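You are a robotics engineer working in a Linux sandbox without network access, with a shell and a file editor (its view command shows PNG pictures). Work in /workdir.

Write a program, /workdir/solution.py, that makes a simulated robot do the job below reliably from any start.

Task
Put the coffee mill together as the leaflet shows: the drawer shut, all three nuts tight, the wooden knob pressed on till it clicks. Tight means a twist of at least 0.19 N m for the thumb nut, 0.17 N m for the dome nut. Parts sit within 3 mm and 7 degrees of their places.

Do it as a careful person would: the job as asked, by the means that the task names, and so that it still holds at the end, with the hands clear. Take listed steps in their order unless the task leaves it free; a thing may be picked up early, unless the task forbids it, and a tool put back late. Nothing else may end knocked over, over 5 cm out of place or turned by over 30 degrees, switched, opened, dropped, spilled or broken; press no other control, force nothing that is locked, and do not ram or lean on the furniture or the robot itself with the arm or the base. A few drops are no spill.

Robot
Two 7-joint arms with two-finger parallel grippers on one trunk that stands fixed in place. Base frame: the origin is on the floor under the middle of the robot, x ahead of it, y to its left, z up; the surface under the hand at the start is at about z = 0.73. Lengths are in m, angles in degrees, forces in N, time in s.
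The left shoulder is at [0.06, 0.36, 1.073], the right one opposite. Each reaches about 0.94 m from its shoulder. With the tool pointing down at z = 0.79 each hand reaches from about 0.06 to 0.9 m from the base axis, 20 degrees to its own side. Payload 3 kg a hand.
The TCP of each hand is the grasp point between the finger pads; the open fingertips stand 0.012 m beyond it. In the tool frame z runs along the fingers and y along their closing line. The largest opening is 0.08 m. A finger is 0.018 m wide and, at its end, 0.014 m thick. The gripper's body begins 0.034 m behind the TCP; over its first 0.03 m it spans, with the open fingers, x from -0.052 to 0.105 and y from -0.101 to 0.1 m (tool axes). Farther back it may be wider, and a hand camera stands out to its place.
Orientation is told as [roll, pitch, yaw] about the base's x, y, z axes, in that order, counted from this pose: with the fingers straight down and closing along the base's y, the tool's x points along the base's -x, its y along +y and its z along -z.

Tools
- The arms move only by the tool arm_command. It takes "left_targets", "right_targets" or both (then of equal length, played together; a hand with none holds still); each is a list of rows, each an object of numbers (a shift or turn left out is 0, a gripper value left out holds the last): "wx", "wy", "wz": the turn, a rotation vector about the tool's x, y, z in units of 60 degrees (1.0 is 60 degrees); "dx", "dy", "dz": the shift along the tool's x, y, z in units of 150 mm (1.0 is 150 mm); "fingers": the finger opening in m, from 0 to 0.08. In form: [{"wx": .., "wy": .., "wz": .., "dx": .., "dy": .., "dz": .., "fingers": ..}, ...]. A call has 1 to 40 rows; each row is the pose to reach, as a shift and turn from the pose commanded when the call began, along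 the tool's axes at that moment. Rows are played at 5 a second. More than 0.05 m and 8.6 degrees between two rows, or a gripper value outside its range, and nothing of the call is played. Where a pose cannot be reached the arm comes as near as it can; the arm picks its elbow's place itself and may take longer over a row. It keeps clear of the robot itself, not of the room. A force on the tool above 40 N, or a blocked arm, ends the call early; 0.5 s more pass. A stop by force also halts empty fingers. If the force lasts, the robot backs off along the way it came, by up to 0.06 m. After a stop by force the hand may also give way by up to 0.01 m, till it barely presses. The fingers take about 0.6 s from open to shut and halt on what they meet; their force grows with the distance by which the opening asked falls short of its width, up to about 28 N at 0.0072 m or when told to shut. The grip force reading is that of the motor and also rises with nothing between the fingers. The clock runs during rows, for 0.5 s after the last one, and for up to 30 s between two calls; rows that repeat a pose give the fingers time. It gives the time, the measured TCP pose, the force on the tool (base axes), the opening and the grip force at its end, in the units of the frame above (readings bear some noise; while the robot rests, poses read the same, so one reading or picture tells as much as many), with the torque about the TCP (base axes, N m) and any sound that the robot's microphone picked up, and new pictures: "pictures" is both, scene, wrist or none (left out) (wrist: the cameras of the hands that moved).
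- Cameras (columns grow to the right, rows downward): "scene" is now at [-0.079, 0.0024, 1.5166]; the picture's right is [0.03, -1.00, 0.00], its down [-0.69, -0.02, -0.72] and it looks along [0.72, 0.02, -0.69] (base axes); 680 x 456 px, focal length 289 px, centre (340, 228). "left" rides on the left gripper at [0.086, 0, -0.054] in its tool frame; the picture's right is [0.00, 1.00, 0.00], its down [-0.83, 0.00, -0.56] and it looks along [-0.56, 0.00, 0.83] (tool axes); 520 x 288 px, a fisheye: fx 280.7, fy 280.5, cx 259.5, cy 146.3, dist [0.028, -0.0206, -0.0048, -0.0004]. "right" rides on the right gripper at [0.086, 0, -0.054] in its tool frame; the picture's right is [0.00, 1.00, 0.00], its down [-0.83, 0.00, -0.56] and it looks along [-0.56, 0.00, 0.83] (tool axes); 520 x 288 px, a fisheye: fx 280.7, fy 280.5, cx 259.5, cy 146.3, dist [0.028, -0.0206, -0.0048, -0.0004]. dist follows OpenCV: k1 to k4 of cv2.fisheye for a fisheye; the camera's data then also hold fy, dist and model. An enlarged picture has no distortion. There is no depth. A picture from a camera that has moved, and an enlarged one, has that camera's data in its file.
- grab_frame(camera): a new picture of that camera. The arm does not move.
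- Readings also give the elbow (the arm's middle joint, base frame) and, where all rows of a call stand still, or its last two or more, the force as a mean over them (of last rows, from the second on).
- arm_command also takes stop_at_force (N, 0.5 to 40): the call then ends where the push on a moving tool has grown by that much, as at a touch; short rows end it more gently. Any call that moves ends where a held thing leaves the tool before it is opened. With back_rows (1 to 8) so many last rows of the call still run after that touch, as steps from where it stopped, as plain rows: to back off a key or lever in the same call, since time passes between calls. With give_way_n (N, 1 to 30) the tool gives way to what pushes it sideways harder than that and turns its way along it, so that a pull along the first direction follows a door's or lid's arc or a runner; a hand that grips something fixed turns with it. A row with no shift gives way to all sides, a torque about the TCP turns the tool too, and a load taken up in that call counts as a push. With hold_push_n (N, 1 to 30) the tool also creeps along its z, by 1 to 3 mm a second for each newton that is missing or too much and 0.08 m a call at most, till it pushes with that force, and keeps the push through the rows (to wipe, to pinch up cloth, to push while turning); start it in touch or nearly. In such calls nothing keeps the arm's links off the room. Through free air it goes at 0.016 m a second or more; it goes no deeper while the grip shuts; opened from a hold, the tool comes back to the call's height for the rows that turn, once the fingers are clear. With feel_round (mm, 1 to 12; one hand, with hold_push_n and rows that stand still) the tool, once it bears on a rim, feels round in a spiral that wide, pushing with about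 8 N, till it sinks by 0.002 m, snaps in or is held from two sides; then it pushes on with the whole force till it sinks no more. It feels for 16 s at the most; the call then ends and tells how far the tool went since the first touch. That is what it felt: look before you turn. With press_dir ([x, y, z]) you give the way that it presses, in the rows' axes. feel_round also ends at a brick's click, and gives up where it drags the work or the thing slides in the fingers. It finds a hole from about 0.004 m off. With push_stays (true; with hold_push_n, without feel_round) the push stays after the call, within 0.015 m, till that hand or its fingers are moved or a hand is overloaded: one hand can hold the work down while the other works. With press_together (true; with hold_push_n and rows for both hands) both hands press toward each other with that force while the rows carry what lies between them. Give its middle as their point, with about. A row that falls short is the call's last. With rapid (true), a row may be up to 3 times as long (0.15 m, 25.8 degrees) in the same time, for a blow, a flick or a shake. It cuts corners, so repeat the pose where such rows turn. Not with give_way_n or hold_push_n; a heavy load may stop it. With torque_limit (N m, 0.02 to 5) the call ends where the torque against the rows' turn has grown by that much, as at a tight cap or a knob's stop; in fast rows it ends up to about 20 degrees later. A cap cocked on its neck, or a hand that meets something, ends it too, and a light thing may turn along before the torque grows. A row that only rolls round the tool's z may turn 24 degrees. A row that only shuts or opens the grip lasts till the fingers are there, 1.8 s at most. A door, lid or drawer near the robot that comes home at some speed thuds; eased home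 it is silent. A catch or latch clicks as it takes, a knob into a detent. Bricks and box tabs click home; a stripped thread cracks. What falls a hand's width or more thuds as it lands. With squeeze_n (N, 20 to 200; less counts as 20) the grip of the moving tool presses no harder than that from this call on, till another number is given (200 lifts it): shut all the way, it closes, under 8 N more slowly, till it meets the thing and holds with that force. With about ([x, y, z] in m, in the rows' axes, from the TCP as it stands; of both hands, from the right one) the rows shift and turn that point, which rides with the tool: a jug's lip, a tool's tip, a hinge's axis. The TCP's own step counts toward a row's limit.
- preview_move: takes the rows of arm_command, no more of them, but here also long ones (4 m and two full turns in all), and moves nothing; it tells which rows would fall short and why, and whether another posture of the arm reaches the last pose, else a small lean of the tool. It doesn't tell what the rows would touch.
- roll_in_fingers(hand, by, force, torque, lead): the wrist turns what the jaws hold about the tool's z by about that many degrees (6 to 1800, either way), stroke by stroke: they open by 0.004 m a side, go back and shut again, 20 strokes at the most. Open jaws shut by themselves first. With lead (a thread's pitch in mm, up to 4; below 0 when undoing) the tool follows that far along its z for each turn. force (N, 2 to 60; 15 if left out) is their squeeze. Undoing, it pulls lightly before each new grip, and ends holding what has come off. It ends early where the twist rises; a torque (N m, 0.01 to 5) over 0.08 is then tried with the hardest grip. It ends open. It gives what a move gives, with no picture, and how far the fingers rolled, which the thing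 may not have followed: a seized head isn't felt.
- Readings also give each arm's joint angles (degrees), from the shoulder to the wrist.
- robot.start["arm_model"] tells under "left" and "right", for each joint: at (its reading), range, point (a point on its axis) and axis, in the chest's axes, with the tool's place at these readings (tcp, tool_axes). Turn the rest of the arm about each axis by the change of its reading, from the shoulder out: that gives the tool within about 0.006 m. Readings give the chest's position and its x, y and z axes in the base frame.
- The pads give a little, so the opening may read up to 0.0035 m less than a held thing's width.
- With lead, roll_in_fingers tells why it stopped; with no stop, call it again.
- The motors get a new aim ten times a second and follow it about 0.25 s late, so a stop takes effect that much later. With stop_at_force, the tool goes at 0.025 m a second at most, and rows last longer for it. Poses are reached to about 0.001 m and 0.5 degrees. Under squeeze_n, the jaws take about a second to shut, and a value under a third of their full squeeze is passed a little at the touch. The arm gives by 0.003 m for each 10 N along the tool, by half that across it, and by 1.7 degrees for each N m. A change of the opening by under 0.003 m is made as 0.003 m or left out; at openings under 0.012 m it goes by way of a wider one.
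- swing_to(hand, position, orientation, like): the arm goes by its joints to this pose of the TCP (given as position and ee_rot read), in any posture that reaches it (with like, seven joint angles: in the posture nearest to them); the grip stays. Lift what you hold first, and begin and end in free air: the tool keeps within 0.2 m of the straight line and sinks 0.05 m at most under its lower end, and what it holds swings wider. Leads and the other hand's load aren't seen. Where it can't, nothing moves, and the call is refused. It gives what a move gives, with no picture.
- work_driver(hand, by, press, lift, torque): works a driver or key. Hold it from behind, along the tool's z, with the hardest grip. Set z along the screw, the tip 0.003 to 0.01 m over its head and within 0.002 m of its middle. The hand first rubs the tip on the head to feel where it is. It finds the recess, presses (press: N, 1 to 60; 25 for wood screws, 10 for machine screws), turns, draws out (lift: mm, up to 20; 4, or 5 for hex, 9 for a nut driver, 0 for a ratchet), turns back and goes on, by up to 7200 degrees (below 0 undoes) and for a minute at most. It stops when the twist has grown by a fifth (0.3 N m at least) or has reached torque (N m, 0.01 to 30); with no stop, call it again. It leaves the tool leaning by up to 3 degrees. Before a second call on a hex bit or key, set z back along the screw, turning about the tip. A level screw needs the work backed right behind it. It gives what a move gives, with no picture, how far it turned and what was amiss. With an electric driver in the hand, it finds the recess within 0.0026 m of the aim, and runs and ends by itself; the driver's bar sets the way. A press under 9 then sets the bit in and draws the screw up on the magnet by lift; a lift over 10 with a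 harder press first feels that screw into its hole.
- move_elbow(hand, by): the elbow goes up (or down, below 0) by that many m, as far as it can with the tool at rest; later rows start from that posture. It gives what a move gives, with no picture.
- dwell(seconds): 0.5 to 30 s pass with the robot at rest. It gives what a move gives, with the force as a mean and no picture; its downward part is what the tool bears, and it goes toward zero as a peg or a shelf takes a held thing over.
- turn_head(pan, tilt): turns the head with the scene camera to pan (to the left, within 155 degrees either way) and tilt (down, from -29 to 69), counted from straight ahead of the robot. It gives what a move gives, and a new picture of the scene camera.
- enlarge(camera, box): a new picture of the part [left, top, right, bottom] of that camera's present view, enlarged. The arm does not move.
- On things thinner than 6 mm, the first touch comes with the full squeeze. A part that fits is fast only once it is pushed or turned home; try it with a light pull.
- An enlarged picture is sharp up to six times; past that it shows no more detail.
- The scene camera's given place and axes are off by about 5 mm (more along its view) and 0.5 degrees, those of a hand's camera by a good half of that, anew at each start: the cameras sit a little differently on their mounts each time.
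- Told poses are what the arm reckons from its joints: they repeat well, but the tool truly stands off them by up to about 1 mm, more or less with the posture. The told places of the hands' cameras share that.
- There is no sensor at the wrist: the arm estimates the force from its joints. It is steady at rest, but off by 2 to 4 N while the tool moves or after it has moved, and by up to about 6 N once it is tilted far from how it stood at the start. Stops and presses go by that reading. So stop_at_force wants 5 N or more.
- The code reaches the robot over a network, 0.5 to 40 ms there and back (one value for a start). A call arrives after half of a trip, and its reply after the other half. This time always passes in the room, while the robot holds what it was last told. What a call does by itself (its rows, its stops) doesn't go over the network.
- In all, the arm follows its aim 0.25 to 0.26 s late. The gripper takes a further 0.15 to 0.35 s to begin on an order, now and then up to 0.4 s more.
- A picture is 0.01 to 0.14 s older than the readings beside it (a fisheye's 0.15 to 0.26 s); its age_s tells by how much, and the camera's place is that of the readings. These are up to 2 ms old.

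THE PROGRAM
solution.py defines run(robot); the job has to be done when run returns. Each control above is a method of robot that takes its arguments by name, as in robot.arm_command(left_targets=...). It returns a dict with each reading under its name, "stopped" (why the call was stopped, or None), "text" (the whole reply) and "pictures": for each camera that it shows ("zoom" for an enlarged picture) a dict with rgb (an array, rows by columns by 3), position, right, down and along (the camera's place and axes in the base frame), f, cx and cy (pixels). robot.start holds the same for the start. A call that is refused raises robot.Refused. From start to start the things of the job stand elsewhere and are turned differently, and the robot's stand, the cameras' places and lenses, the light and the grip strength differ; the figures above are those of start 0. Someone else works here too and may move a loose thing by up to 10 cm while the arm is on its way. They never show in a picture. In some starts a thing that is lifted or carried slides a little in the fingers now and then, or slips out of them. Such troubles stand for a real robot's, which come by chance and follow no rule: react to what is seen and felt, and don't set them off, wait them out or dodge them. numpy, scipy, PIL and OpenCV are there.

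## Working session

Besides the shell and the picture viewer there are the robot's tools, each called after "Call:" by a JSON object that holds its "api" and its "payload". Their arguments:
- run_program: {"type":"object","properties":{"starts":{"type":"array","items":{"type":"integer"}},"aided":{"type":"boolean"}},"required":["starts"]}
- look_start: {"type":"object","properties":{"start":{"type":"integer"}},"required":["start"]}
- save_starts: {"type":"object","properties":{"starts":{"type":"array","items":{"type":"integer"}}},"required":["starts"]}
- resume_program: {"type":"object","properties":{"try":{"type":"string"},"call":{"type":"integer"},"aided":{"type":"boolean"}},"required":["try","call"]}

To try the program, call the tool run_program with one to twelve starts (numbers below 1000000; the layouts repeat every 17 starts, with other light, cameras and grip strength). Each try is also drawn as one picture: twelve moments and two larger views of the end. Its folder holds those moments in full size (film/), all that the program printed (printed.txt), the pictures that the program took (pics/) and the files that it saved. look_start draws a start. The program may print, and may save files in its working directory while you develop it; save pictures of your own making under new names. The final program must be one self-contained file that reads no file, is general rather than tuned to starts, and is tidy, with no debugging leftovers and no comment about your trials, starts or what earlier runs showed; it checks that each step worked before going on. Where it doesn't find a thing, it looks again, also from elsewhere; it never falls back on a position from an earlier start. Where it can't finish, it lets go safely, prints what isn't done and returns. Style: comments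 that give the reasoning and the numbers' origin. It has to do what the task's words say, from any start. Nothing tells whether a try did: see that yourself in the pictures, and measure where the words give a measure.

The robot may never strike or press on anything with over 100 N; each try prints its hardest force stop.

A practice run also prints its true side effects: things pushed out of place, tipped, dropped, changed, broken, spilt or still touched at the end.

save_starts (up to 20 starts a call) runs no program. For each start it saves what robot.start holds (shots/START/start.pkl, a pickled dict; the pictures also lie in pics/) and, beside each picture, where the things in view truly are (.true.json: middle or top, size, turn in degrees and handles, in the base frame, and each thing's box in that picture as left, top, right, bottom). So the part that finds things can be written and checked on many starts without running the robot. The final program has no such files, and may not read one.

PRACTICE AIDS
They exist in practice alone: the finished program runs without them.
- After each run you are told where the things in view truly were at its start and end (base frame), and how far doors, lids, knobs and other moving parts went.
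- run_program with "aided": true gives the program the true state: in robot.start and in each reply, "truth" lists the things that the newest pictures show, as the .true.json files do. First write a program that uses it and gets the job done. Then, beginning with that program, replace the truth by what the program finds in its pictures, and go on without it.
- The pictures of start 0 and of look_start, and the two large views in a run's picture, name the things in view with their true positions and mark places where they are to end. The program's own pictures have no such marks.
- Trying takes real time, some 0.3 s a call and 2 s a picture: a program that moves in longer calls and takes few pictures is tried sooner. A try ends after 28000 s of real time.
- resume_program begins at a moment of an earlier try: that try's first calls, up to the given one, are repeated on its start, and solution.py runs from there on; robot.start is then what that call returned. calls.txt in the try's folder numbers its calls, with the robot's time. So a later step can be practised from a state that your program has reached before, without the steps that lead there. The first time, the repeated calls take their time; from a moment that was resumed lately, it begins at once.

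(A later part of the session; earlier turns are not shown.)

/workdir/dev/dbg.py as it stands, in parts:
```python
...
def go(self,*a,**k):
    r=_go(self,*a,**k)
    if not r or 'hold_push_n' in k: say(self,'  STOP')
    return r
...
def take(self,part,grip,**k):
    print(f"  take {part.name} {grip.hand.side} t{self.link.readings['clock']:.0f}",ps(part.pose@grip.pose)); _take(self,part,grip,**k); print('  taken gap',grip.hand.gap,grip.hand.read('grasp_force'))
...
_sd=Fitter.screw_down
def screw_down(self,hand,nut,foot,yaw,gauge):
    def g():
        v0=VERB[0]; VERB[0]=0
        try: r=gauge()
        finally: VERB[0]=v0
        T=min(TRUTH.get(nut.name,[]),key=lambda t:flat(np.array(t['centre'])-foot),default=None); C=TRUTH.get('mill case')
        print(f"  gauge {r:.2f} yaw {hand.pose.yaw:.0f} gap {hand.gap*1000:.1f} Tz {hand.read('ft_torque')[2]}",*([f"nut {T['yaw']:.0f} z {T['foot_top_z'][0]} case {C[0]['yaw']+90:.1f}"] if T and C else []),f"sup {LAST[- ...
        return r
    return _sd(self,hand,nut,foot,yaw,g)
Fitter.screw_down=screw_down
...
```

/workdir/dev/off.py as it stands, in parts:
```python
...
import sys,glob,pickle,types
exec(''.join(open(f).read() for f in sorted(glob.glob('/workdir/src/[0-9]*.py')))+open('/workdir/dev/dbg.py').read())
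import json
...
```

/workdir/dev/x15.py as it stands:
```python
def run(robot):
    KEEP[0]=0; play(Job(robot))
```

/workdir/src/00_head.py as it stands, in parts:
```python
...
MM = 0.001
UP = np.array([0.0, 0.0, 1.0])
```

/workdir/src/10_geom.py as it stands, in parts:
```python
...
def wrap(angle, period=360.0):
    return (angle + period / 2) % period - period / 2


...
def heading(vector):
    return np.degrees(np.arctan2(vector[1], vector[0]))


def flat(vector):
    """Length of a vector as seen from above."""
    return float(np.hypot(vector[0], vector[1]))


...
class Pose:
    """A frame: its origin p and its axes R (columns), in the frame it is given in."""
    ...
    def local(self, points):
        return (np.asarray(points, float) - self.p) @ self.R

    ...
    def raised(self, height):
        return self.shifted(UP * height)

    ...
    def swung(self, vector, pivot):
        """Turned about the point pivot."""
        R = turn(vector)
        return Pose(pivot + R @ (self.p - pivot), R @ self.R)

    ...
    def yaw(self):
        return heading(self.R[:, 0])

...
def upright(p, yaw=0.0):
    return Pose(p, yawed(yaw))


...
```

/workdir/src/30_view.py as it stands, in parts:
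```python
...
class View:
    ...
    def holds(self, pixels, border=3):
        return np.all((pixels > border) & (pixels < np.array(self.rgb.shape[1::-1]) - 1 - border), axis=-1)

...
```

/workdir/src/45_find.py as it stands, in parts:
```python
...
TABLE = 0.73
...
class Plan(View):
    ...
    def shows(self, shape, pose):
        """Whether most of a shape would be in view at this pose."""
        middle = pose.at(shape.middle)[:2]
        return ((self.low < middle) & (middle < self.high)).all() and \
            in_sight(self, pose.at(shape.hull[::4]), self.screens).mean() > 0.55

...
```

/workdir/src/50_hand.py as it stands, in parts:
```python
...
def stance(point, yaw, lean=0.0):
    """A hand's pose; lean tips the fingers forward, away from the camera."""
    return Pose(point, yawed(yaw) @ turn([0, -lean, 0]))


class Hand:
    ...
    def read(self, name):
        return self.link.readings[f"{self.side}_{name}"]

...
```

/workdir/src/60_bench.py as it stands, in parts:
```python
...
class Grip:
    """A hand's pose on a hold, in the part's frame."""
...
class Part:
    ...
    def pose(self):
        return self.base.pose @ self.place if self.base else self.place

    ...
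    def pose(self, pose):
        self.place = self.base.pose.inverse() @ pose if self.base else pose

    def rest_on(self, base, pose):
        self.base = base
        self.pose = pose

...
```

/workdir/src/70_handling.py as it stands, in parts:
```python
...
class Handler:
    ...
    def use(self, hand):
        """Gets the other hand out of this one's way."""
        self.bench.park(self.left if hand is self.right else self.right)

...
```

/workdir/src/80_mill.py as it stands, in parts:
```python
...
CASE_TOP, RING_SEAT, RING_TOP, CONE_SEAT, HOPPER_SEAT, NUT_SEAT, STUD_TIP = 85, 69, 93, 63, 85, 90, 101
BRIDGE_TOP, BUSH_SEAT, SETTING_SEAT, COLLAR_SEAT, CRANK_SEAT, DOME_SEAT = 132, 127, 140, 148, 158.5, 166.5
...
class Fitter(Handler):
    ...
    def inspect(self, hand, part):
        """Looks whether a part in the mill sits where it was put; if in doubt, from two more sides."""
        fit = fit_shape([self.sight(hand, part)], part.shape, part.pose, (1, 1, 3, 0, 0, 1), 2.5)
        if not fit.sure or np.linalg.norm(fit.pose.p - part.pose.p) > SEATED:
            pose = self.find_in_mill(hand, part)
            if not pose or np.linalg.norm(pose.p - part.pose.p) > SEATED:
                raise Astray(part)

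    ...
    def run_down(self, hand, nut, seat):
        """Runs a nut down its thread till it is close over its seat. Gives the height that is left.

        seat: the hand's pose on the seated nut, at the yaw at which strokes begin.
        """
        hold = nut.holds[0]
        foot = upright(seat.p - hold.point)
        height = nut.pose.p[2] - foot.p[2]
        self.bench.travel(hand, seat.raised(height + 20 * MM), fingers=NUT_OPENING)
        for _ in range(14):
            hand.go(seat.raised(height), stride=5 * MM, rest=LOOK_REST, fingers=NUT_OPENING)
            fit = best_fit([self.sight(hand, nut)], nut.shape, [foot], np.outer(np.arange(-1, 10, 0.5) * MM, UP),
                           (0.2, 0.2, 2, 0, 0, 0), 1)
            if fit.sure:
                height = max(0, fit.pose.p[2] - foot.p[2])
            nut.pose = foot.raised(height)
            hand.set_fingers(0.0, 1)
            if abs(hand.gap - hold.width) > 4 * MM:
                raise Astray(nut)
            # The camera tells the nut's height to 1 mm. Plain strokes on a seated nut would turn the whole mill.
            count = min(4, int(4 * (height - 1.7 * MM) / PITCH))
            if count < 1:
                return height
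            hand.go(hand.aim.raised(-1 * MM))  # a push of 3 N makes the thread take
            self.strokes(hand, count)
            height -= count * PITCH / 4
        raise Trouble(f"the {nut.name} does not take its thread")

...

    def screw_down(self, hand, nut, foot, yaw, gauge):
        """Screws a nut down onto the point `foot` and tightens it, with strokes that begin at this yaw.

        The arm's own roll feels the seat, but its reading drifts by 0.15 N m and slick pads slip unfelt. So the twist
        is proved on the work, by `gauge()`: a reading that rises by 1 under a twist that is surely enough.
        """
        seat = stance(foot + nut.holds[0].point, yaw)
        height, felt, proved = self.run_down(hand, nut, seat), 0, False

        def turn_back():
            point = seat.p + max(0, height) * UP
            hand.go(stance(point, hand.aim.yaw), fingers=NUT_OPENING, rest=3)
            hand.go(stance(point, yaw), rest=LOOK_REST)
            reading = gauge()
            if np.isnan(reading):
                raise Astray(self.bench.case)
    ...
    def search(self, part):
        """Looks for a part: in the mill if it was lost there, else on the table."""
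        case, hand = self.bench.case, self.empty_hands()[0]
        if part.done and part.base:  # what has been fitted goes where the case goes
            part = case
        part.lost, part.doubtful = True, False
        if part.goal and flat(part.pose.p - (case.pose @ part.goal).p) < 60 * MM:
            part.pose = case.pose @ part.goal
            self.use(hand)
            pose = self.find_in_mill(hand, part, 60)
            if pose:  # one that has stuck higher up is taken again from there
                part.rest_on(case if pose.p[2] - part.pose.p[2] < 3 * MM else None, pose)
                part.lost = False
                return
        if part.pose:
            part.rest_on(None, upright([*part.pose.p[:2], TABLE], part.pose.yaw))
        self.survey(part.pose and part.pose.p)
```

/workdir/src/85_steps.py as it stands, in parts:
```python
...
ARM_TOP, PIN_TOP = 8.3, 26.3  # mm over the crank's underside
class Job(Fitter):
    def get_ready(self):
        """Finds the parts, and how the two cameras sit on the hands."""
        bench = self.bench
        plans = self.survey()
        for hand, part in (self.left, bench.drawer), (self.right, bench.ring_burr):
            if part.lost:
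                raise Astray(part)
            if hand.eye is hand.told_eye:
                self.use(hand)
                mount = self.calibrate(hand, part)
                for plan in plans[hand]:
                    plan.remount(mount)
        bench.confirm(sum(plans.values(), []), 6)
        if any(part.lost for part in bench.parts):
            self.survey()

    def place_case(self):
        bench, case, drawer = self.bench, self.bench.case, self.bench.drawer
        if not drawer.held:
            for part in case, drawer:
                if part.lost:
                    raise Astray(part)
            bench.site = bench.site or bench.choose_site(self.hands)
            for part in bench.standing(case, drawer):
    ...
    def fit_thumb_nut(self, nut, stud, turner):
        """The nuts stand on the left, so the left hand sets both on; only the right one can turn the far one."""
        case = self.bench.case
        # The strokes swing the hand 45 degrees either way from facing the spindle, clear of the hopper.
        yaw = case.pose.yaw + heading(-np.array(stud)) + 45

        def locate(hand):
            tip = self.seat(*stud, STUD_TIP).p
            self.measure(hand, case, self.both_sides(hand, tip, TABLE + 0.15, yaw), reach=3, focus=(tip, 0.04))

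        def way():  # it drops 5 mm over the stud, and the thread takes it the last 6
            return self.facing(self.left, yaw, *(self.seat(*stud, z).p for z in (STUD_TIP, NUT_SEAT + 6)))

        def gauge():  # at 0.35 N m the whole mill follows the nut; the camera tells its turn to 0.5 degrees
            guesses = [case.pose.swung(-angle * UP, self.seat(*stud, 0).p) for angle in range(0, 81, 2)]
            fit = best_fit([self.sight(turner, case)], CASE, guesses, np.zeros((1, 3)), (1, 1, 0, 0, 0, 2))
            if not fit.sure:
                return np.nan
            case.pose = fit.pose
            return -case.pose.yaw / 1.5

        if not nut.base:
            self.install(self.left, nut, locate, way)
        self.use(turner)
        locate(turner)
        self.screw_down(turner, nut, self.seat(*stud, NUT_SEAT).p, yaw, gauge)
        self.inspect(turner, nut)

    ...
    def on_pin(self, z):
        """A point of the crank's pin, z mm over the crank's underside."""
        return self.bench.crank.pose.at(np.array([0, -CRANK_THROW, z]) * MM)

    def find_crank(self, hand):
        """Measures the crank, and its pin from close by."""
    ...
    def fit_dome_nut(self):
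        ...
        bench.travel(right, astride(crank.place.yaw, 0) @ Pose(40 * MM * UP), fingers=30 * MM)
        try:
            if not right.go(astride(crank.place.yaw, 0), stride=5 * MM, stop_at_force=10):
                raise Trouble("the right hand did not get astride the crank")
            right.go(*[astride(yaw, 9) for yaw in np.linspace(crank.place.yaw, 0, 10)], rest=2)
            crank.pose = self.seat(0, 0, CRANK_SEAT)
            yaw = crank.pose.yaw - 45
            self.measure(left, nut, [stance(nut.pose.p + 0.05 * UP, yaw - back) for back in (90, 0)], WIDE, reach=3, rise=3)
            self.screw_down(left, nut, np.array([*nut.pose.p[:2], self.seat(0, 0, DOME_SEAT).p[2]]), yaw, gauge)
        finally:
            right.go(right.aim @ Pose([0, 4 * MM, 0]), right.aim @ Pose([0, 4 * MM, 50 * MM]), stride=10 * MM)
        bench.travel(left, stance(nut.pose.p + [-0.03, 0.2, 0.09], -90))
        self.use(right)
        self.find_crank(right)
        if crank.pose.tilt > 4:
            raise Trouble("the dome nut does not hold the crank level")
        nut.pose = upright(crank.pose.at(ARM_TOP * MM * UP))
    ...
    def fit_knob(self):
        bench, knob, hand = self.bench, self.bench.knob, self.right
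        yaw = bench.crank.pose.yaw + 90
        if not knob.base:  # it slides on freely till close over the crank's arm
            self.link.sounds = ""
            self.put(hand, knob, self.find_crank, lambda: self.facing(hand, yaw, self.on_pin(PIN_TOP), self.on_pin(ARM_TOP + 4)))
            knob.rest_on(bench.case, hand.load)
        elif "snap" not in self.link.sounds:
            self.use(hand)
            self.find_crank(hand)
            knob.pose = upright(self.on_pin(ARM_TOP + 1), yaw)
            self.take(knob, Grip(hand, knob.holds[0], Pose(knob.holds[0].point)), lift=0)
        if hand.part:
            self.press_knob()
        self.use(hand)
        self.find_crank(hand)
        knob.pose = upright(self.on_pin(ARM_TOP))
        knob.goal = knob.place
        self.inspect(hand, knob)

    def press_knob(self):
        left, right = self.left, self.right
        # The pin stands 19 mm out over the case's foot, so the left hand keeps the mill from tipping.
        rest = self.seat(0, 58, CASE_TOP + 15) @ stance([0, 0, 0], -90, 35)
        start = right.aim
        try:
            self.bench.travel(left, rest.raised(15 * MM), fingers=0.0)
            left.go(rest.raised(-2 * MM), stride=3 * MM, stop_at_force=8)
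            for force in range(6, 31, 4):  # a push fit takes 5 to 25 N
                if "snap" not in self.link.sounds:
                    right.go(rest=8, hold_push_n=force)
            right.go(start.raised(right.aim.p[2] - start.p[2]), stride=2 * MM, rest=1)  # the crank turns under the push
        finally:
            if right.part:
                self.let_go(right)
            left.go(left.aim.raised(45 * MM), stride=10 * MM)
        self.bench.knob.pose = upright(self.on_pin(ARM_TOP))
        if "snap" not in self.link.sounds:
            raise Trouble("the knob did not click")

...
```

```bash
cd /workdir; cp -r src src_047; python3 - <<'EOF'
import re
def sub(f,a,b):
    s=open(f).read(); assert s.count(a)==1,(f,a,s.count(a)); open(f,'w').write(s.replace(a,b))
M='src/80_mill.py'; S='src/85_steps.py'
sub(M,'''            if fit.sure:
                height = max(0, fit.pose.p[2] - foot.p[2])
''','''            if fit.sure:  # it lies 4.5 mm high or more till its thread takes; after that the strokes tell the most
                seen = max(0, fit.pose.p[2] - foot.p[2])
                height = min(seen, height) if max(seen, height) < 3.5 * MM else seen
''')
sub(M,'''    def screw_down(self, hand, nut, foot, yaw, gauge):
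        """Screws a nut down onto the point `foot` and tightens it, with strokes that begin at this yaw.
''','''    def screw_down(self, hand, nut, axis, z, yaw, gauge):
        """Screws a nut down round the point `axis` to z mm and tightens it, with strokes that begin at this yaw.
''')
sub(M,'''        seat = stance(foot + nut.holds[0].point, yaw)
''','''        foot = np.array([*axis[:2], TABLE + z * MM])  # the table's height is known better than the camera sees the case's
        seat = stance(foot + nut.holds[0].point, yaw)
''')
sub(M,'''        part.lost, part.doubtful = True, False
        if part.goal and flat(part.pose.p - (case.pose @ part.goal).p) < 60 * MM:
            part.pose = case.pose @ part.goal
            self.use(hand)
''','''        if part.goal and flat(part.pose.p - (case.pose @ part.goal).p) < 60 * MM:
            self.use(hand)
''')
sub(M,'''                part.rest_on(case if pose.p[2] - part.pose.p[2] < 3 * MM else None, pose)
                part.lost = False
                return
        if part.pose:
''','''                part.rest_on(case if (pose.p - (case.pose @ part.goal).p)[2] < 3 * MM else None, pose)
                part.lost = part.doubtful = False
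                return
        part.lost, part.doubtful = True, False
        if part.pose:
''')
sub(S,'''self.screw_down(turner, nut, self.seat(*stud, NUT_SEAT).p, yaw, gauge)''','''self.screw_down(turner, nut, self.seat(*stud, 0).p, NUT_SEAT, yaw, gauge)''')
sub(S,'''self.screw_down(left, nut, np.array([*nut.pose.p[:2], self.seat(0, 0, DOME_SEAT).p[2]]), yaw, gauge)''','''self.screw_down(left, nut, nut.pose.p, DOME_SEAT, yaw, gauge)''')
sub(S,'''            self.use(hand)
            self.find_crank(hand)
            knob.pose = upright(self.on_pin(ARM_TOP + 1), yaw)
            self.take(knob, Grip(hand, knob.holds[0], Pose(knob.holds[0].point)), lift=0)
        if hand.part:
            self.press_knob()
        self.use(hand)
        self.find_crank(hand)
        knob.pose = upright(self.on_pin(ARM_TOP))
        knob.goal = knob.place
        self.inspect(hand, knob)

    def press_knob(self):
        left, right = self.left, self.right
''','''            knob.pose = upright(knob.pose.p, yaw)
            self.take(knob, Grip(hand, knob.holds[0], Pose(knob.holds[0].point)), lift=0)
        if hand.part:
            self.press_knob()
        self.use(hand)
        self.inspect(hand, knob)

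    def press_knob(self):
        case, crank, knob, left, right = self.bench.case, self.bench.crank, self.bench.knob, self.left, self.right
''')
sub(S,'''            right.go(start.raised(right.aim.p[2] - start.p[2]), stride=2 * MM, rest=1)  # the crank turns under the push
''','''            # The crank turns under the push, so it is set to the case's right once more.
            back = -wrap(heading(case.pose.local(self.on_pin(0))) + 90) * UP
            right.go(start.raised(right.aim.p[2] - start.p[2]).swung(back, crank.pose.p), stride=2 * MM, rest=2)
            crank.pose = crank.pose.swung(back, crank.pose.p)
''')
sub(S,'''        self.bench.knob.pose = upright(self.on_pin(ARM_TOP))
        if "snap"''','''        knob.pose = upright(self.on_pin(ARM_TOP))
        knob.goal = knob.place
        if "snap"''')
D='dev/dbg.py'
sub(D,'def screw_down(self,hand,nut,foot,yaw,gauge):','def screw_down(self,hand,nut,foot,z,yaw,gauge):')
sub(D,'return _sd(self,hand,nut,foot,yaw,g)','return _sd(self,hand,nut,foot,z,yaw,g)')
EOF
cat src/10_geom.py | sed -n 1,110p
```

```text
# ------------------------------------------------------------------ geometry

def turn(vector):
    """Rotation matrix of a rotation vector in degrees."""
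    return Rotation.from_rotvec(np.asarray(vector, float), degrees=True).as_matrix()


def yawed(angle):
    return turn(UP * angle)


def turn_vector(matrix):
    return Rotation.from_matrix(matrix).as_rotvec(degrees=True)


def wrap(angle, period=360.0):
    return (angle + period / 2) % period - period / 2


def unit(vector):
    return vector / np.maximum(np.linalg.norm(vector, axis=-1, keepdims=True), 1e-12)


def heading(vector):
    return np.degrees(np.arctan2(vector[1], vector[0]))


def flat(vector):
    """Length of a vector as seen from above."""
    return float(np.hypot(vector[0], vector[1]))


def grid(*axes):
    """Every combination of the values along the axes, a row each."""
    return np.stack(np.meshgrid(*axes, indexing="ij"), axis=-1).reshape(-1, len(axes))


class Pose:
    """A frame: its origin p and its axes R (columns), in the frame it is given in."""

    def __init__(self, p=(0, 0, 0), R=None):
        self.p = np.array(p, float)
        self.R = np.eye(3) if R is None else np.array(R, float)

    def __matmul__(self, other):
        return Pose(self.at(other.p), self.R @ other.R)

    def at(self, points):
        return np.asarray(points, float) @ self.R.T + self.p

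    def local(self, points):
        return (np.asarray(points, float) - self.p) @ self.R

    def inverse(self):
        return Pose(-self.R.T @ self.p, self.R.T)

    def shifted(self, shift):
        return Pose(self.p + shift, self.R)

    def raised(self, height):
        return self.shifted(UP * height)

    def nudged(self, change):
        """Shifted by change[:3] and turned about its origin by change[3:] degrees."""
        return Pose(self.p + change[:3], turn(change[3:]) @ self.R)

    def swung(self, vector, pivot):
        """Turned about the point pivot."""
        R = turn(vector)
        return Pose(pivot + R @ (self.p - pivot), R @ self.R)

    @property
    def yaw(self):
        return heading(self.R[:, 0])

    @property
    def tilt(self):
        return float(np.degrees(np.arccos(np.clip(self.R[2, 2], -1, 1))))


def upright(p, yaw=0.0):
    return Pose(p, yawed(yaw))


# -------------------------------------------------------------- solid models
# A part is a list of simple bodies, added or cut away in turn, in mm. They give
# the edges that a camera should see and tell which of them are hidden.

SKIN = 0.2  # mm; a ray that only grazes a body is not hidden by it


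def block_distance(aside, above):
    """From points to a block, given how far they lie beyond its sides and its ends; below 0 inside it."""
    return np.hypot(np.maximum(aside, 0), np.maximum(above, 0)) + np.minimum(np.maximum(aside, above), 0)


class Round:
    """A turned body: rows of (z, radius), from the bottom up.

    rims: the rows that show as sharp circles (all if None).
    """

    def __init__(self, rows, at=(0, 0), rims=None, cut=False, frame=None, outline=True):
        self.z, self.r = np.array(rows, float).T
        self.rims = range(len(rows)) if rims is None else rims
        self.cut, self.outline = cut, outline and not cut
        self.frame = frame or Pose([at[0], at[1], 0])
```

```bash
cd /workdir; cat src/45_find.py; cat dev/mk.sh
```

```text
# ------------------------------------------------------------- finding things

TABLE = 0.73
# Hues (red and blue against green, as in View.tones), counted from the table's.
HUES = np.array([(0, 0), (0.13, 0.15), (0.75, -0.2), (0.3, -0.5)])
PLAIN, STEEL, WOOD, BRASS, GLARE, TAKEN = range(6)  # copper counts as wood


def in_sight(view, points, things):
    """Which of the points are neither in nor behind one of the things."""
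    free = np.ones(len(points), bool)
    for shape, pose in things:
        free[free] = ~shape.hides(pose.local(points[free]), pose.local(view.camera.p))
    return free


class Plan(View):
    """Views from one place, joined into one that looks straight down on the table from corner low to high."""

    def __init__(self, tiles, low, high, step=0.5 * MM):
        self.low, self.high, self.source, self.gripper = low, high, tiles[0].camera, tiles[0].screens
        low, high = low - (0.02, 0.1), high + (0.05, 0.1)  # tall things lean out of the area
        eye = self.source.p
        camera, f = Pose(eye, [[0, -1, 0], [-1, 0, 0], [0, 0, -1]]), (eye[2] - TABLE) / step
        size, centre = np.round((high - low)[::-1] / step).astype(int).tolist(), (high - eye[:2])[::-1] / step

        def lens(f, centre):
            return np.array([[f, 0, centre[0] - 0.5], [0, f, centre[1] - 0.5], [0, 0, 1]])

        total = weight = 0
        for tile in tiles:
            warp = lens(f, centre) @ camera.R.T @ tile.camera.R @ np.linalg.inv(lens(tile.f, tile.centre))
            inward = [np.minimum(np.arange(n), np.arange(n)[::-1]) for n in tile.rgb.shape[:2]]
            share = cv2.warpPerspective(np.minimum.outer(*inward).astype(np.float32) ** 2, warp, size)[..., None]
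            total, weight = total + share * cv2.warpPerspective(tile.rgb, warp, size), weight + share
        rgb, seen = total / np.maximum(weight, 1), weight[..., 0] > 1
        rgb[~seen] = np.median(rgb[seen], axis=0)
        super().__init__({"rgb": rgb.astype(np.uint8), "f": f, "cx": centre[0], "cy": centre[1]}, camera, self.gripper)
        self.least_blur = max(tile.least_blur for tile in tiles)
        # The table fills most of the view. Lamps of different colour tint it, so its hue is taken patch by patch.
        tones = cv2.GaussianBlur(self.tones, (0, 0), 2)
        hues = tones[..., 1:] - np.median(tones[seen][::50, 1:], axis=0)
        bare = (np.linalg.norm(hues[::10, ::10], axis=2, keepdims=True) < 0.15).astype(np.float32)
        sums = cv2.GaussianBlur(np.dstack([hues[::10, ::10] * bare, bare]), (0, 0), 6)
        hues -= cv2.resize(sums[..., :2] / (sums[..., 2:] + 0.01), size)
        self.hues = np.uint8(np.argmin([np.linalg.norm(hues - hue, axis=2) for hue in np.float32(HUES)], axis=0))
        self.hues[tones[..., 0] > np.log(215)] = GLARE
        self.materials = self.hues

    def remount(self, mount):
        """Takes a correction of the camera's place on the hand into account."""
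        self.camera = self.source @ mount @ self.source.inverse() @ self.camera
        self.source = self.source @ mount

    def screen(self, things):
        """Marks what is explained by things already known."""
        self.screens, self.materials = self.gripper + things, self.hues.copy()
        for shape, pose in things:
            outline = cv2.convexHull(self.project(pose.at(shape.hull)).round().astype(np.int32))
            cv2.fillConvexPoly(self.materials, outline, TAKEN)
            cv2.polylines(self.materials, [outline], True, TAKEN, 12)

    def pick(self, image, pixels):
        columns, rows = np.clip(pixels.round().astype(int), 0, np.array(image.shape[::-1]) - 1).T
        return image[rows, columns]

    def shows(self, shape, pose):
        """Whether most of a shape would be in view at this pose."""
        middle = pose.at(shape.middle)[:2]
        return ((self.low < middle) & (middle < self.high)).all() and \
            in_sight(self, pose.at(shape.hull[::4]), self.screens).mean() > 0.55

    def hue_merit(self, part, pose):
        """From 0 to 1: whether the part's hue lies within its outline, and the table's round it."""
        corners = self.project(pose.at(part.shape.hull))
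        margin = 8 * MM * self.scale(pose.p)
        pixels = grid(*np.linspace(corners.min(axis=0) - margin, corners.max(axis=0) + margin, 24).T)
        seen = self.pick(self.materials, pixels)
        pixels, seen = pixels[seen < GLARE], seen[seen < GLARE]
        around = in_sight(self, self.ground(pixels, TABLE - MM), [(part.shape, pose)])
        if around.all() or not around.any():
            return 0.0
        alike, bare = np.mean(seen[~around] == part.material), np.mean(seen[around] == PLAIN)
        return min(1, 0.2 + alike / part.cover) * min(1, 0.1 + 1.2 * bare)

    def rate(self, part, pose, reach):
        """Fits a part near a pose on the table: (merit from 0 to 1, pose)."""
        # The camera's height is some mm off, which shows as a height of the thing.
        fit = fit_shape([self], part.shape, pose, (reach, reach, 3, 0, 0, 3), reach)
        fit = fit_shape([self], part.shape, fit.pose, (2, 2, 6, 0, 0, 3), 1)
        pose = Pose(self.ground(self.project(fit.pose.p), pose.p[2]), fit.pose.R)
        return fit.support[0] * self.hue_merit(part, pose) * self.shows(part.shape, pose), pose

    def peaks(self, part, rest, yaws, slack):
        """Poses on the table at which a part's outline lies on edges, as (score, pose)."""
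        shape, middle, found = part.shape, rest.at(part.shape.middle), []
        places = grid(*(np.arange(a, b, 1.4 * slack) for a, b in zip(self.low, self.high)), [TABLE + middle[2]])
        # Only where enough of its hue lies round its top.
        window = int(min((shape.high - shape.low)[:2]) * self.scale(places[0]))
        alike = (self.materials == part.material) | (self.materials == GLARE)
        density = cv2.blur(alike.astype(np.float32), (window, window))
        top = middle[2] if len(yaws) == 1 else 0
        places = places[self.pick(density, self.project(places + UP * top)) > 0.45 * part.cover]
        screens, self.screens = self.screens, []
        while len(places):  # a shape shows about the same edges over 0.15 m
            near = (abs(places - places[0]) < [0.15, 0.12, 1]).all(axis=1)
            centre = places[near].mean(axis=0)
            shifts, places = places[near] - centre, places[~near]
            for yaw in yaws:
                pose = upright(centre, yaw) @ rest.shifted(-middle)
                scores = self.match(shape, pose, shifts, slack)
                for _ in range(3 if len(yaws) == 1 else 1):
                    best = shifts[scores.argmax()]
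                    found.append((scores.max(), pose.shifted(best)))
                    scores = scores * (np.linalg.norm(shifts - best, axis=1) > 0.6 * shape.girth)
        self.screens = screens
        return sorted(found, key=lambda row: -row[0])

    def seek(self, part, rest):
        """The likeliest poses of a part that rests on the table in this way, as (merit, pose)."""
        shape = part.shape
        slack, yaws = max(1.2 * MM, shape.radius / 20), np.arange(0, 360, 5 if shape.radius > 30 * MM else 12)
        # Case and drawer are much the same from behind; their front is the side that faces the robot.
        if shape in (CASE, DRAWER):
            yaws = np.arange(-45, 45, 5) if shape is CASE else np.arange(-90, 90, 5)
        elif shape.round and rest.tilt % 180 < 1:
            slack, yaws = 1.2 * MM, [0]
        starts = [(score * self.hue_merit(part, pose), pose) for score, pose in self.peaks(part, rest, yaws, slack)[:12]]
        starts = sorted((row for row in starts if row[0] > 0.3), key=lambda row: -row[0])
        return [self.rate(part, pose, 1.5 * slack / MM) for _, pose in starts[:4]]
#!/bin/bash
# mk.sh EXPERIMENT : builds solution.py from the modules, the helpers and an experiment
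cd /workdir; cat src/[0-8]*.py dev/dbg.py "$@" > solution.py; python3 -m py_compile solution.py
```

```bash
cd /workdir; cat > src/00_head.py <<'EOF'
"""Puts the coffee mill together, step by step as its leaflet shows.

The fits are close (some tenths of a mm), the cameras give no depth and they sit some mm off
their told places. So every part has a solid model whose edges are fitted to enlarged pictures
of the hands' cameras, mostly from two sides, after the same fit has found how each camera sits.
Each part is measured just before it is gripped, looked at again in the fingers, lowered with a
force stop and checked in its seat. A step that goes wrong raises Trouble: the hands set down
what they hold, look for what has gone astray and do the step again.

Lengths are in m unless said otherwise, angles in degrees, forces in N.
"""

import cv2
import numpy as np
from scipy.spatial.transform import Rotation

MM = 0.001
UP = np.array([0.0, 0.0, 1.0])
EOF
dev/mk.sh dev/x15.py && python3 -m pyflakes src/*.py 2>/dev/null | grep -v undefined | head
```

```text
(no output)
```

Call:
{"api": "run_program", "payload": {"starts": [19,20,21,24,26,28,29,30], "aided": true}}

```text
start 19: the program ran to its end; ended at 1780 s after 953 calls; force stops 0; side effects: none; picture: runs/048_start19/film.png
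truly, at the start (base frame, m): mill case middle [0.823, -0.011, 0.78], turned -86.0 degrees; mill drawer middle [0.637, 0.117, 0.753], turned -79.0 degrees; ring burr middle [0.576, -0.057, 0.742], turned -88.0 degrees; cone burr middle [0.649, -0.253, 0.787], turned -98.0 degrees; copper hopper middle [0.818, 0.242, 0.753], turned -80.0 degrees; brass bush middle [0.69, -0.189, 0.736], turned -71.0 degrees; setting ring middle [0.704, -0.278, 0.734], turned -89.0 degrees; steel collar middle [0.598, -0.255, 0.735], turned -53.0 degrees; crank middle [0.777, -0.171, 0.743], turned -74.0 degrees; thumb nut middle [0.6, 0.258, 0.741], turned -124.0 degrees; thumb nut middle [0.704, 0.345, 0.741], turned -55.0 degrees; dome nut middle [0.753, -0.319, 0.741], turned -81.0 degrees; wooden knob middle [0.804, -0.276, 0.75], turned -77.0 degrees
truly, at the end (base frame, m): mill case middle [0.649, 0.094, 0.78], turned -102.0 degrees; mill drawer middle [0.628, 0.098, 0.763], turned -102.0 degrees; ring burr middle [0.649, 0.095, 0.811], turned -103.0 degrees; cone burr middle [0.649, 0.094, 0.85], turned -108.0 degrees; copper hopper middle [0.649, 0.095, 0.838], turned 123.0 degrees; brass bush middle [0.649, 0.095, 0.864], turned -73.0 degrees; setting ring middle [0.649, 0.094, 0.874], turned -67.0 degrees; steel collar middle [0.649, 0.094, 0.883], turned -50.0 degrees; crank middle [0.64, 0.05, 0.901], turned -102.0 degrees; thumb nut middle [0.687, 0.035, 0.831], turned 68.0 degrees; thumb nut middle [0.61, 0.154, 0.831], turned -58.0 degrees; dome nut middle [0.649, 0.094, 0.908], turned 175.0 degrees; wooden knob middle [0.631, 0.004, 0.916], turned -21.0 degrees; black lead middle [0.656, 0.534, 0.732]; black plug middle [0.778, 0.486, 0.736], turned -90.0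 degrees
                                                                                                                                                                                                                                                                                                                                                                                                                                                                                                                                                                                                                                                                                                                                                                                                                                                                                                                                                                                                                                                                                                                                                                                                                                                                                                                                                                                                                                                                                                                                                                                                                                                                                                                                                                                                                                                                                                                                                                                                                                                                                                                                                                                                                                                                                                                                                                                                                                                           
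SUMMARY True #0:0 #1:110 #2:185 #3:241 #4:295 #5:345 #6:393 #7:466 #8:876 #9:1140 #10:1211 #11:1267 #12:1324 #13:1374 #14:1695 #15:1761

start 20: the program ran to its end; ended at 1856 s after 991 calls; force stops 0; side effects: none; picture: runs/048_start20/film.png
truly, at the start (base frame, m): mill case middle [0.776, -0.028, 0.78], turned -107.0 degrees; mill drawer middle [0.671, 0.177, 0.753], turned -86.0 degrees; ring burr middle [0.633, -0.186, 0.742], turned -76.0 degrees; cone burr middle [0.6, -0.295, 0.787], turned -102.0 degrees; copper hopper middle [0.821, 0.212, 0.753], turned -76.0 degrees; brass bush middle [0.711, -0.175, 0.736], turned -94.0 degrees; setting ring middle [0.71, -0.275, 0.734], turned -95.0 degrees; steel collar middle [0.565, -0.22, 0.735], turned -122.0 degrees; crank middle [0.795, -0.213, 0.743], turned -94.0 degrees; thumb nut middle [0.613, 0.286, 0.741], turned -89.0 degrees; thumb nut middle [0.702, 0.339, 0.741], turned -82.0 degrees; dome nut middle [0.773, -0.402, 0.741], turned -115.0 degrees; wooden knob middle [0.887, -0.17, 0.75], turned -86.0 degrees
truly, at the end (base frame, m): mill case middle [0.652, 0.029, 0.78], turned -101.0 degrees; mill drawer middle [0.631, 0.032, 0.763], turned -101.0 degrees; ring burr middle [0.652, 0.028, 0.811], turned -88.0 degrees; cone burr middle [0.651, 0.028, 0.85], turned -107.0 degrees; copper hopper middle [0.651, 0.029, 0.838], turned 123.0 degrees; brass bush middle [0.651, 0.028, 0.864], turned -78.0 degrees; setting ring middle [0.651, 0.028, 0.874], turned -82.0 degrees; steel collar middle [0.651, 0.028, 0.883], turned -125.0 degrees; crank middle [0.643, -0.017, 0.901], turned -100.0 degrees; thumb nut middle [0.691, -0.03, 0.831], turned 83.0 degrees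; thumb nut middle [0.612, 0.087, 0.831], turned -77.0 degrees; dome nut middle [0.651, 0.027, 0.908], turned 122.0 degrees; wooden knob middle [0.634, -0.063, 0.915], turned 51.0 degrees; black lead middle [0.656, 0.534, 0.732]; black plug middle [0.778, 0.486, 0.736], turned -90.0 degrees
                                                                                                                                                                                                                                                                                                                                                                                                                                                                                                                                                                                                                                                                                                                                                                                                                                                                                                                                                                                                                                                                                                                                                                                                                                                                                                                                                                                                                                                                                                                                                                                                                                                                                                                                                                                                                                                                                                                                                                                                                                                                                                                                                                                            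                                                                                                                                                                                                   
SUMMARY True #0:0 #1:108 #2:177 #3:232 #4:287 #5:337 #6:389 #7:464 #8:738 #9:1051 <caught brass bush> <caught brass bush> <caught brass bush> #10:1126 #11:1173 #12:1224 #13:1288 #14:1693 #15:1822

start 21: the program ran to its end; ended at 2488 s after 1474 calls; force stops 0; side effects: none; picture: runs/048_start21/film.png
truly, at the start (base frame, m): mill case middle [0.766, 0.008, 0.78], turned -91.0 degrees; mill drawer middle [0.655, 0.194, 0.753], turned -76.0 degrees; ring burr middle [0.608, -0.154, 0.742], turned -98.0 degrees; cone burr middle [0.579, -0.23, 0.787], turned -82.0 degrees; copper hopper middle [0.841, 0.193, 0.753], turned -93.0 degrees; brass bush middle [0.727, -0.205, 0.736], turned -94.0 degrees; setting ring middle [0.649, -0.245, 0.734], turned -61.0 degrees; steel collar middle [0.654, -0.304, 0.735], turned -111.0 degrees; crank middle [0.801, -0.217, 0.743], turned -100.0 degrees; thumb nut middle [0.621, 0.303, 0.741], turned -60.0 degrees; thumb nut middle [0.772, 0.319, 0.741], turned -68.0 degrees; dome nut middle [0.819, -0.354, 0.741], turned -96.0 degrees; wooden knob middle [0.741, -0.132, 0.75], turned -121.0 degrees
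truly, at the end (base frame, m): mill case middle [0.644, 0.024, 0.78], turned -105.0 degrees; mill drawer middle [0.623, 0.029, 0.763], turned -105.0 degrees; ring burr middle [0.644, 0.024, 0.811], turned -119.0 degrees; cone burr middle [0.644, 0.022, 0.85], turned -110.0 degrees; copper hopper middle [0.644, 0.023, 0.838], turned 120.0 degrees; brass bush middle [0.644, 0.022, 0.864], turned -81.0 degrees; setting ring middle [0.644, 0.022, 0.874], turned -87.0 degrees; steel collar middle [0.644, 0.021, 0.883], turned -102.0 degrees; crank middle [0.633, -0.023, 0.9], turned -104.0 degrees; thumb nut middle [0.609, 0.085, 0.831], turned -36.0 degrees; thumb nut middle [0.679, -0.038, 0.831], turned 92.0 degrees; dome nut middle [0.644, 0.021, 0.908], turned 136.0 degrees; wooden knob middle [0.622, -0.069, 0.914], turned -34.0 degrees; black lead middle [0.656, 0.534, 0.732]; black plug middle [0.778, 0.486, 0.736], turned -90.0 degrees
                                                                                                                                                                                                                                                                                                                                                                                                                                                                                                                                                                                                                                                                                                                                                                                                                                                                                                                                                                                                                                                                                                                                                                                                                                                                                                                                                                                                                                                                                             
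SUMMARY True #0:0 #1:100 #2:169 #3:224 #4:279 #5:330 #6:376 #7:446 [the thumb nut was not where it should be] <slid thumb nut> #8:843 #9:1303 #10:1363 #11:1420 #12:1476 #13:1536 <caught dome nut> <caught dome nut> <caught dome nut> <caught dome nut> <caught dome nut> <caught dome nut> <caught dome nut> <caught dome nut> <caught dome nut> <caught dome nut> <caught dome nut> <caught dome nut> <caught dome nut> [the dome nut did not go in as it was held] <slid dome nut> <caught dome nut> <caught dome nut> <caught dome nut> <caught dome nut> <caught dome nut> <caught dome nut> <caught dome nut> <caught dome nut> <caught dome nut> <caught dome nut> <caught dome nut> <caught dome nut> <caught dome nut> [the dome nut did not go in as it was held] <slid dome nut> <caught dome nut> <caught dome nut> <caught dome nut> <caught dome nut> <caught dome nut> <caught dome nut> <caught dome nut> <caught dome nut> <caught dome nut> <caught dome nut> <caught dome nut> <caught dome nut> <caught dome nut> [the dome nut did not go in as it was held] #14:2386 #15:2469

start 24: the program ran to its end; ended at 1717 s after 933 calls; force stops 0; side effects: none; picture: runs/048_start24/film.png
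truly, at the start (base frame, m): mill case middle [0.764, -0.041, 0.78], turned -94.0 degrees; mill drawer middle [0.637, 0.182, 0.753], turned -74.0 degrees; ring burr middle [0.59, -0.17, 0.742], turned -77.0 degrees; cone burr middle [0.634, -0.272, 0.787], turned -57.0 degrees; copper hopper middle [0.81, 0.231, 0.753], turned -76.0 degrees; brass bush middle [0.817, -0.179, 0.736], turned -76.0 degrees; setting ring middle [0.705, -0.242, 0.734], turned -95.0 degrees; steel collar middle [0.658, -0.217, 0.735], turned -87.0 degrees; crank middle [0.768, -0.272, 0.743], turned -77.0 degrees; thumb nut middle [0.585, 0.298, 0.741], turned -74.0 degrees; thumb nut middle [0.632, 0.296, 0.741], turned -103.0 degrees; dome nut middle [0.852, -0.327, 0.741], turned -55.0 degrees; wooden knob middle [0.879, -0.27, 0.75], turned -99.0 degrees
truly, at the end (base frame, m): mill case middle [0.646, 0.027, 0.78], turned -103.0 degrees; mill drawer middle [0.625, 0.031, 0.763], turned -103.0 degrees; ring burr middle [0.646, 0.027, 0.811], turned -50.0 degrees; cone burr middle [0.646, 0.026, 0.85], turned -108.0 degrees; copper hopper middle [0.646, 0.027, 0.838], turned 122.0 degrees; brass bush middle [0.645, 0.026, 0.864], turned -79.0 degrees; setting ring middle [0.645, 0.026, 0.874], turned -72.0 degrees; steel collar middle [0.645, 0.026, 0.883], turned -81.0 degrees; crank middle [0.636, -0.019, 0.901], turned -102.0 degrees; thumb nut middle [0.683, -0.033, 0.831], turned 94.0 degrees; thumb nut middle [0.609, 0.087, 0.831], turned -114.0 degrees; dome nut middle [0.645, 0.025, 0.908], turned -167.0 degrees; wooden knob middle [0.626, -0.065, 0.915], turned -45.0 degrees; black lead middle [0.656, 0.534, 0.732]; black plug middle [0.778, 0.486, 0.736], turned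 -90.0 degrees
                                                                                                                                                                                                                                                                                                                                                                                                                                                                                                                                                                                                                                                                                                                                                                                                                                                                                                                                                                                                                                                                                                                                                                                                                                                                                                                                                                                                                                                                                                                                                                                                                                                                                                                                                                                                                                                                                                                                                                                                                                                                                                                                                                                                                                                                                                                                                                                                                                                             
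SUMMARY True #0:0 #1:99 #2:164 #3:218 #4:272 #5:318 #6:368 #7:435 #8:709 #9:972 #10:1064 #11:1112 #12:1167 #13:1218 #14:1596 #15:1698

start 26: the program ran to its end; ended at 1799 s after 925 calls; force stops 0; side effects: none; picture: runs/048_start26/film.png
truly, at the start (base frame, m): mill case middle [0.755, -0.054, 0.78], turned -75.0 degrees; mill drawer middle [0.651, 0.183, 0.753], turned -85.0 degrees; ring burr middle [0.607, -0.203, 0.742], turned -91.0 degrees; cone burr middle [0.621, -0.291, 0.787], turned -93.0 degrees; copper hopper middle [0.823, 0.173, 0.753], turned -63.0 degrees; brass bush middle [0.631, -0.11, 0.736], turned -114.0 degrees; setting ring middle [0.702, -0.181, 0.734], turned -77.0 degrees; steel collar middle [0.744, -0.297, 0.735], turned -81.0 degrees; crank middle [0.803, -0.242, 0.743], turned -82.0 degrees; thumb nut middle [0.646, 0.353, 0.741], turned -87.0 degrees; thumb nut middle [0.762, 0.302, 0.741], turned -100.0 degrees; dome nut middle [0.762, -0.342, 0.741], turned -71.0 degrees; wooden knob middle [0.873, -0.183, 0.75], turned -56.0 degrees; leaflet middle [1.04, 0.045, 0.863], turned -88.0 degrees
truly, at the end (base frame, m): mill case middle [0.649, 0.03, 0.78], turned -98.0 degrees; mill drawer middle [0.628, 0.033, 0.763], turned -98.0 degrees; ring burr middle [0.649, 0.03, 0.811], turned -114.0 degrees; cone burr middle [0.649, 0.029, 0.85], turned -104.0 degrees; copper hopper middle [0.649, 0.03, 0.838], turned 126.0 degrees; brass bush middle [0.649, 0.029, 0.864], turned -153.0 degrees; setting ring middle [0.649, 0.029, 0.874], turned -77.0 degrees; steel collar middle [0.649, 0.029, 0.883], turned -11.0 degrees; crank middle [0.643, -0.016, 0.901], turned -98.0 degrees; thumb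 nut middle [0.691, -0.027, 0.831], turned 101.0 degrees; thumb nut middle [0.607, 0.087, 0.831], turned -103.0 degrees; dome nut middle [0.649, 0.028, 0.908], turned 155.0 degrees; wooden knob middle [0.636, -0.063, 0.915], turned -4.0 degrees; black lead middle [0.656, 0.534, 0.732]; black plug middle [0.778, 0.486, 0.736], turned -90.0 degrees
                                                                                                                                                                                                                                                                                                                                                                                                                                                                                                                                                                                                                                                                                                                                                                                                                                                                                                                                                                                                                                                                                                                                                                                                                                                                                                                                                                                                                                                                                                                                                                                                                                                                                                                                                                                                                                                                                                                                                                                                                                                                                                                                   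                                                                                                                                                                                                                                                                                                                        
SUMMARY True #0:0 #1:106 #2:179 #3:234 #4:288 #5:334 #6:377 #7:450 #8:718 #9:1121 #10:1174 #11:1228 #12:1278 #13:1337 #14:1680 #15:1780

start 28: the program ran to its end; ended at 2275 s after 1244 calls; force stops 0; side effects: none; picture: runs/048_start28/film.png
truly, at the start (base frame, m): mill case middle [0.769, -0.039, 0.78], turned -80.0 degrees; mill drawer middle [0.652, 0.134, 0.753], turned -98.0 degrees; ring burr middle [0.586, -0.2, 0.742], turned -98.0 degrees; cone burr middle [0.586, -0.268, 0.787], turned -117.0 degrees; copper hopper middle [0.82, 0.176, 0.753], turned -84.0 degrees; brass bush middle [0.671, -0.171, 0.736], turned -54.0 degrees; setting ring middle [0.587, -0.126, 0.734], turned -89.0 degrees; steel collar middle [0.736, -0.339, 0.735], turned -74.0 degrees; crank middle [0.785, -0.2, 0.743], turned -75.0 degrees; thumb nut middle [0.622, 0.34, 0.741], turned -118.0 degrees; thumb nut middle [0.726, 0.244, 0.741], turned -109.0 degrees; dome nut middle [0.858, -0.316, 0.741], turned -63.0 degrees; wooden knob middle [0.849, -0.263, 0.75], turned -61.0 degrees
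truly, at the end (base frame, m): mill case middle [0.643, 0.018, 0.78], turned -119.0 degrees; mill drawer middle [0.625, 0.029, 0.763], turned -119.0 degrees; ring burr middle [0.644, 0.019, 0.811], turned -144.0 degrees; cone burr middle [0.643, 0.018, 0.85], turned -125.0 degrees; copper hopper middle [0.644, 0.019, 0.838], turned 106.0 degrees; brass bush middle [0.644, 0.019, 0.863], turned -85.0 degrees; setting ring middle [0.643, 0.018, 0.874], turned -98.0 degrees; steel collar middle [0.643, 0.018, 0.883], turned -80.0 degrees; crank middle [0.622, -0.022, 0.901], turned -118.0 degrees; thumb nut middle [0.624, 0.086, 0.831], turned -139.0 degrees; thumb nut middle [0.663, -0.05, 0.831], turned 50.0 degrees; dome nut middle [0.643, 0.018, 0.908], turned 165.0 degrees; wooden knob middle [0.599, -0.063, 0.916], turned -22.0 degrees; black lead middle [0.656, 0.534, 0.732]; black plug middle [0.778, 0.486, 0.736], turned -90.0 degrees
                                                                                                                                                                                                                                                                                                                                                                                                                                                                                                                                                                                                                                                                                                                                                                                                                                                                                                                                                                                                                                                                                                                                                                                                                                                                                                                                                                                                                                                                                                 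                                                                                                                                                                                                                                                                                                                                                                                                                                                                                                                                                                                                                                                                                   
SUMMARY True #0:0 #1:104 #2:178 #3:244 #4:298 [the ring burr was not where it should be] [the ring burr was not where it should be] [the ring burr was not where it should be] #5:458 <caught cone burr> #6:517 #7:584 [the case was not where it should be] [the case was not where it should be] #8:1146 [the case was not where it should be] #9:1497 #10:1554 #11:1592 #12:1649 #13:1708 #14:2155 #15:2258

start 29: the program ran to its end; ended at 2028 s after 1089 calls; force stops 0; side effects: none; picture: runs/048_start29/film.png
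truly, at the start (base frame, m): mill case middle [0.773, -0.026, 0.78], turned -87.0 degrees; mill drawer middle [0.636, 0.144, 0.753], turned -77.0 degrees; ring burr middle [0.584, -0.113, 0.742], turned -103.0 degrees; cone burr middle [0.623, -0.258, 0.787], turned -102.0 degrees; copper hopper middle [0.808, 0.236, 0.753], turned -80.0 degrees; brass bush middle [0.821, -0.134, 0.736], turned -98.0 degrees; setting ring middle [0.635, -0.183, 0.734], turned -89.0 degrees; steel collar middle [0.7, -0.311, 0.735], turned -73.0 degrees; crank middle [0.88, -0.117, 0.743], turned -90.0 degrees; thumb nut middle [0.703, 0.359, 0.741], turned -129.0 degrees; thumb nut middle [0.694, 0.279, 0.741], turned -88.0 degrees; dome nut middle [0.806, -0.259, 0.741], turned -113.0 degrees; wooden knob middle [0.796, -0.191, 0.75], turned -88.0 degrees
truly, at the end (base frame, m): mill case middle [0.618, 0.125, 0.78], turned -102.0 degrees; mill drawer middle [0.597, 0.129, 0.763], turned -102.0 degrees; ring burr middle [0.618, 0.125, 0.811], turned -110.0 degrees; cone burr middle [0.618, 0.125, 0.85], turned -108.0 degrees; copper hopper middle [0.618, 0.126, 0.838], turned 123.0 degrees; brass bush middle [0.618, 0.125, 0.864], turned -165.0 degrees; setting ring middle [0.618, 0.125, 0.874], turned -70.0 degrees; steel collar middle [0.618, 0.125, 0.883], turned -53.0 degrees; crank middle [0.609, 0.08, 0.901], turned -101.0 degrees; thumb nut middle [0.657, 0.066, 0.831], turned 51.0 degrees; thumb nut middle [0.579, 0.185, 0.831], turned -96.0 degrees; dome nut middle [0.618, 0.125, 0.908], turned 63.0 degrees; wooden knob middle [0.6, 0.034, 0.916], turned -38.0 degrees; black lead middle [0.656, 0.534, 0.732]; black plug middle [0.778, 0.486, 0.736], turned -90.0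 degrees
                                                                                                                                                                                                                                                                                                                                                                                                                                                                                                                                                                                                                                                                                                                                                                                                                                                                                                                                                                                                                                                                                                                                                                                                                                                                                                                                                                                                                                                                                                                                                                                                                                                                                                                                                                                                                                                                                                                                                                                                                                                                                                                                                                                                                                                                     
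SUMMARY True #0:0 #1:103 #2:173 #3:228 #4:281 #5:322 #6:366 #7:438 #8:691 #9:1012 <caught brass bush> <caught brass bush> <caught brass bush> #10:1114 [the setting ring was not where it should be] #11:1205 #12:1259 #13:1354 [the case was not where it should be] [the case was not where it should be] #14:1927 #15:2009

start 30: the program ran to its end; ended at 1769 s after 924 calls; force stops 0; side effects: none; picture: runs/048_start30/film.png
truly, at the start (base frame, m): mill case middle [0.743, -0.025, 0.78], turned -76.0 degrees; mill drawer middle [0.672, 0.19, 0.753], turned -82.0 degrees; ring burr middle [0.587, -0.151, 0.742], turned -115.0 degrees; cone burr middle [0.621, -0.281, 0.787], turned -82.0 degrees; copper hopper middle [0.868, 0.214, 0.753], turned -68.0 degrees; brass bush middle [0.712, -0.143, 0.736], turned -88.0 degrees; setting ring middle [0.677, -0.215, 0.734], turned -99.0 degrees; steel collar middle [0.731, -0.311, 0.735], turned -107.0 degrees; crank middle [0.765, -0.22, 0.743], turned -82.0 degrees; thumb nut middle [0.756, 0.329, 0.741], turned -104.0 degrees; thumb nut middle [0.618, 0.31, 0.741], turned -109.0 degrees; dome nut middle [0.691, -0.384, 0.741], turned -103.0 degrees; wooden knob middle [0.875, -0.109, 0.75], turned -56.0 degrees
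truly, at the end (base frame, m): mill case middle [0.651, 0.032, 0.78], turned -101.0 degrees; mill drawer middle [0.63, 0.035, 0.763], turned -100.0 degrees; ring burr middle [0.652, 0.032, 0.811], turned -132.0 degrees; cone burr middle [0.652, 0.031, 0.85], turned -108.0 degrees; copper hopper middle [0.652, 0.032, 0.838], turned 125.0 degrees; brass bush middle [0.652, 0.031, 0.864], turned -38.0 degrees; setting ring middle [0.652, 0.031, 0.874], turned -98.0 degrees; steel collar middle [0.652, 0.031, 0.883], turned -98.0 degrees; crank middle [0.643, -0.014, 0.901], turned -101.0 degrees; thumb nut middle [0.691, -0.026, 0.831], turned 58.0 degrees; thumb nut middle [0.611, 0.09, 0.831], turned -118.0 degrees; dome nut middle [0.652, 0.03, 0.908], turned 93.0 degrees; wooden knob middle [0.634, -0.06, 0.915], turned 123.0 degrees; black lead middle [0.656, 0.534, 0.732]; black plug middle [0.778, 0.486, 0.736], turned -90.0 degrees
                                                                                                                                                                                                                                                                                                                                                                                                                                                                                                                                                                                                                                                                                                                                                                                                                                                                                                                                                                                                                                                                                                                                                                                                                                                                                                                                                                                                                                                                                                     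                                                                                                                                                                                                                                                                                                                                                                                                                                                                                                                                                                                                                                                                                                                                                                                                                                                                      
SUMMARY True #0:0 #1:107 #2:170 #3:224 #4:277 #5:326 #6:375 #7:443 #8:681 #9:1043 <caught brass bush> <caught brass bush> <caught brass bush> <caught brass bush> #10:1116 #11:1162 #12:1212 #13:1277 #14:1637 #15:1749
```

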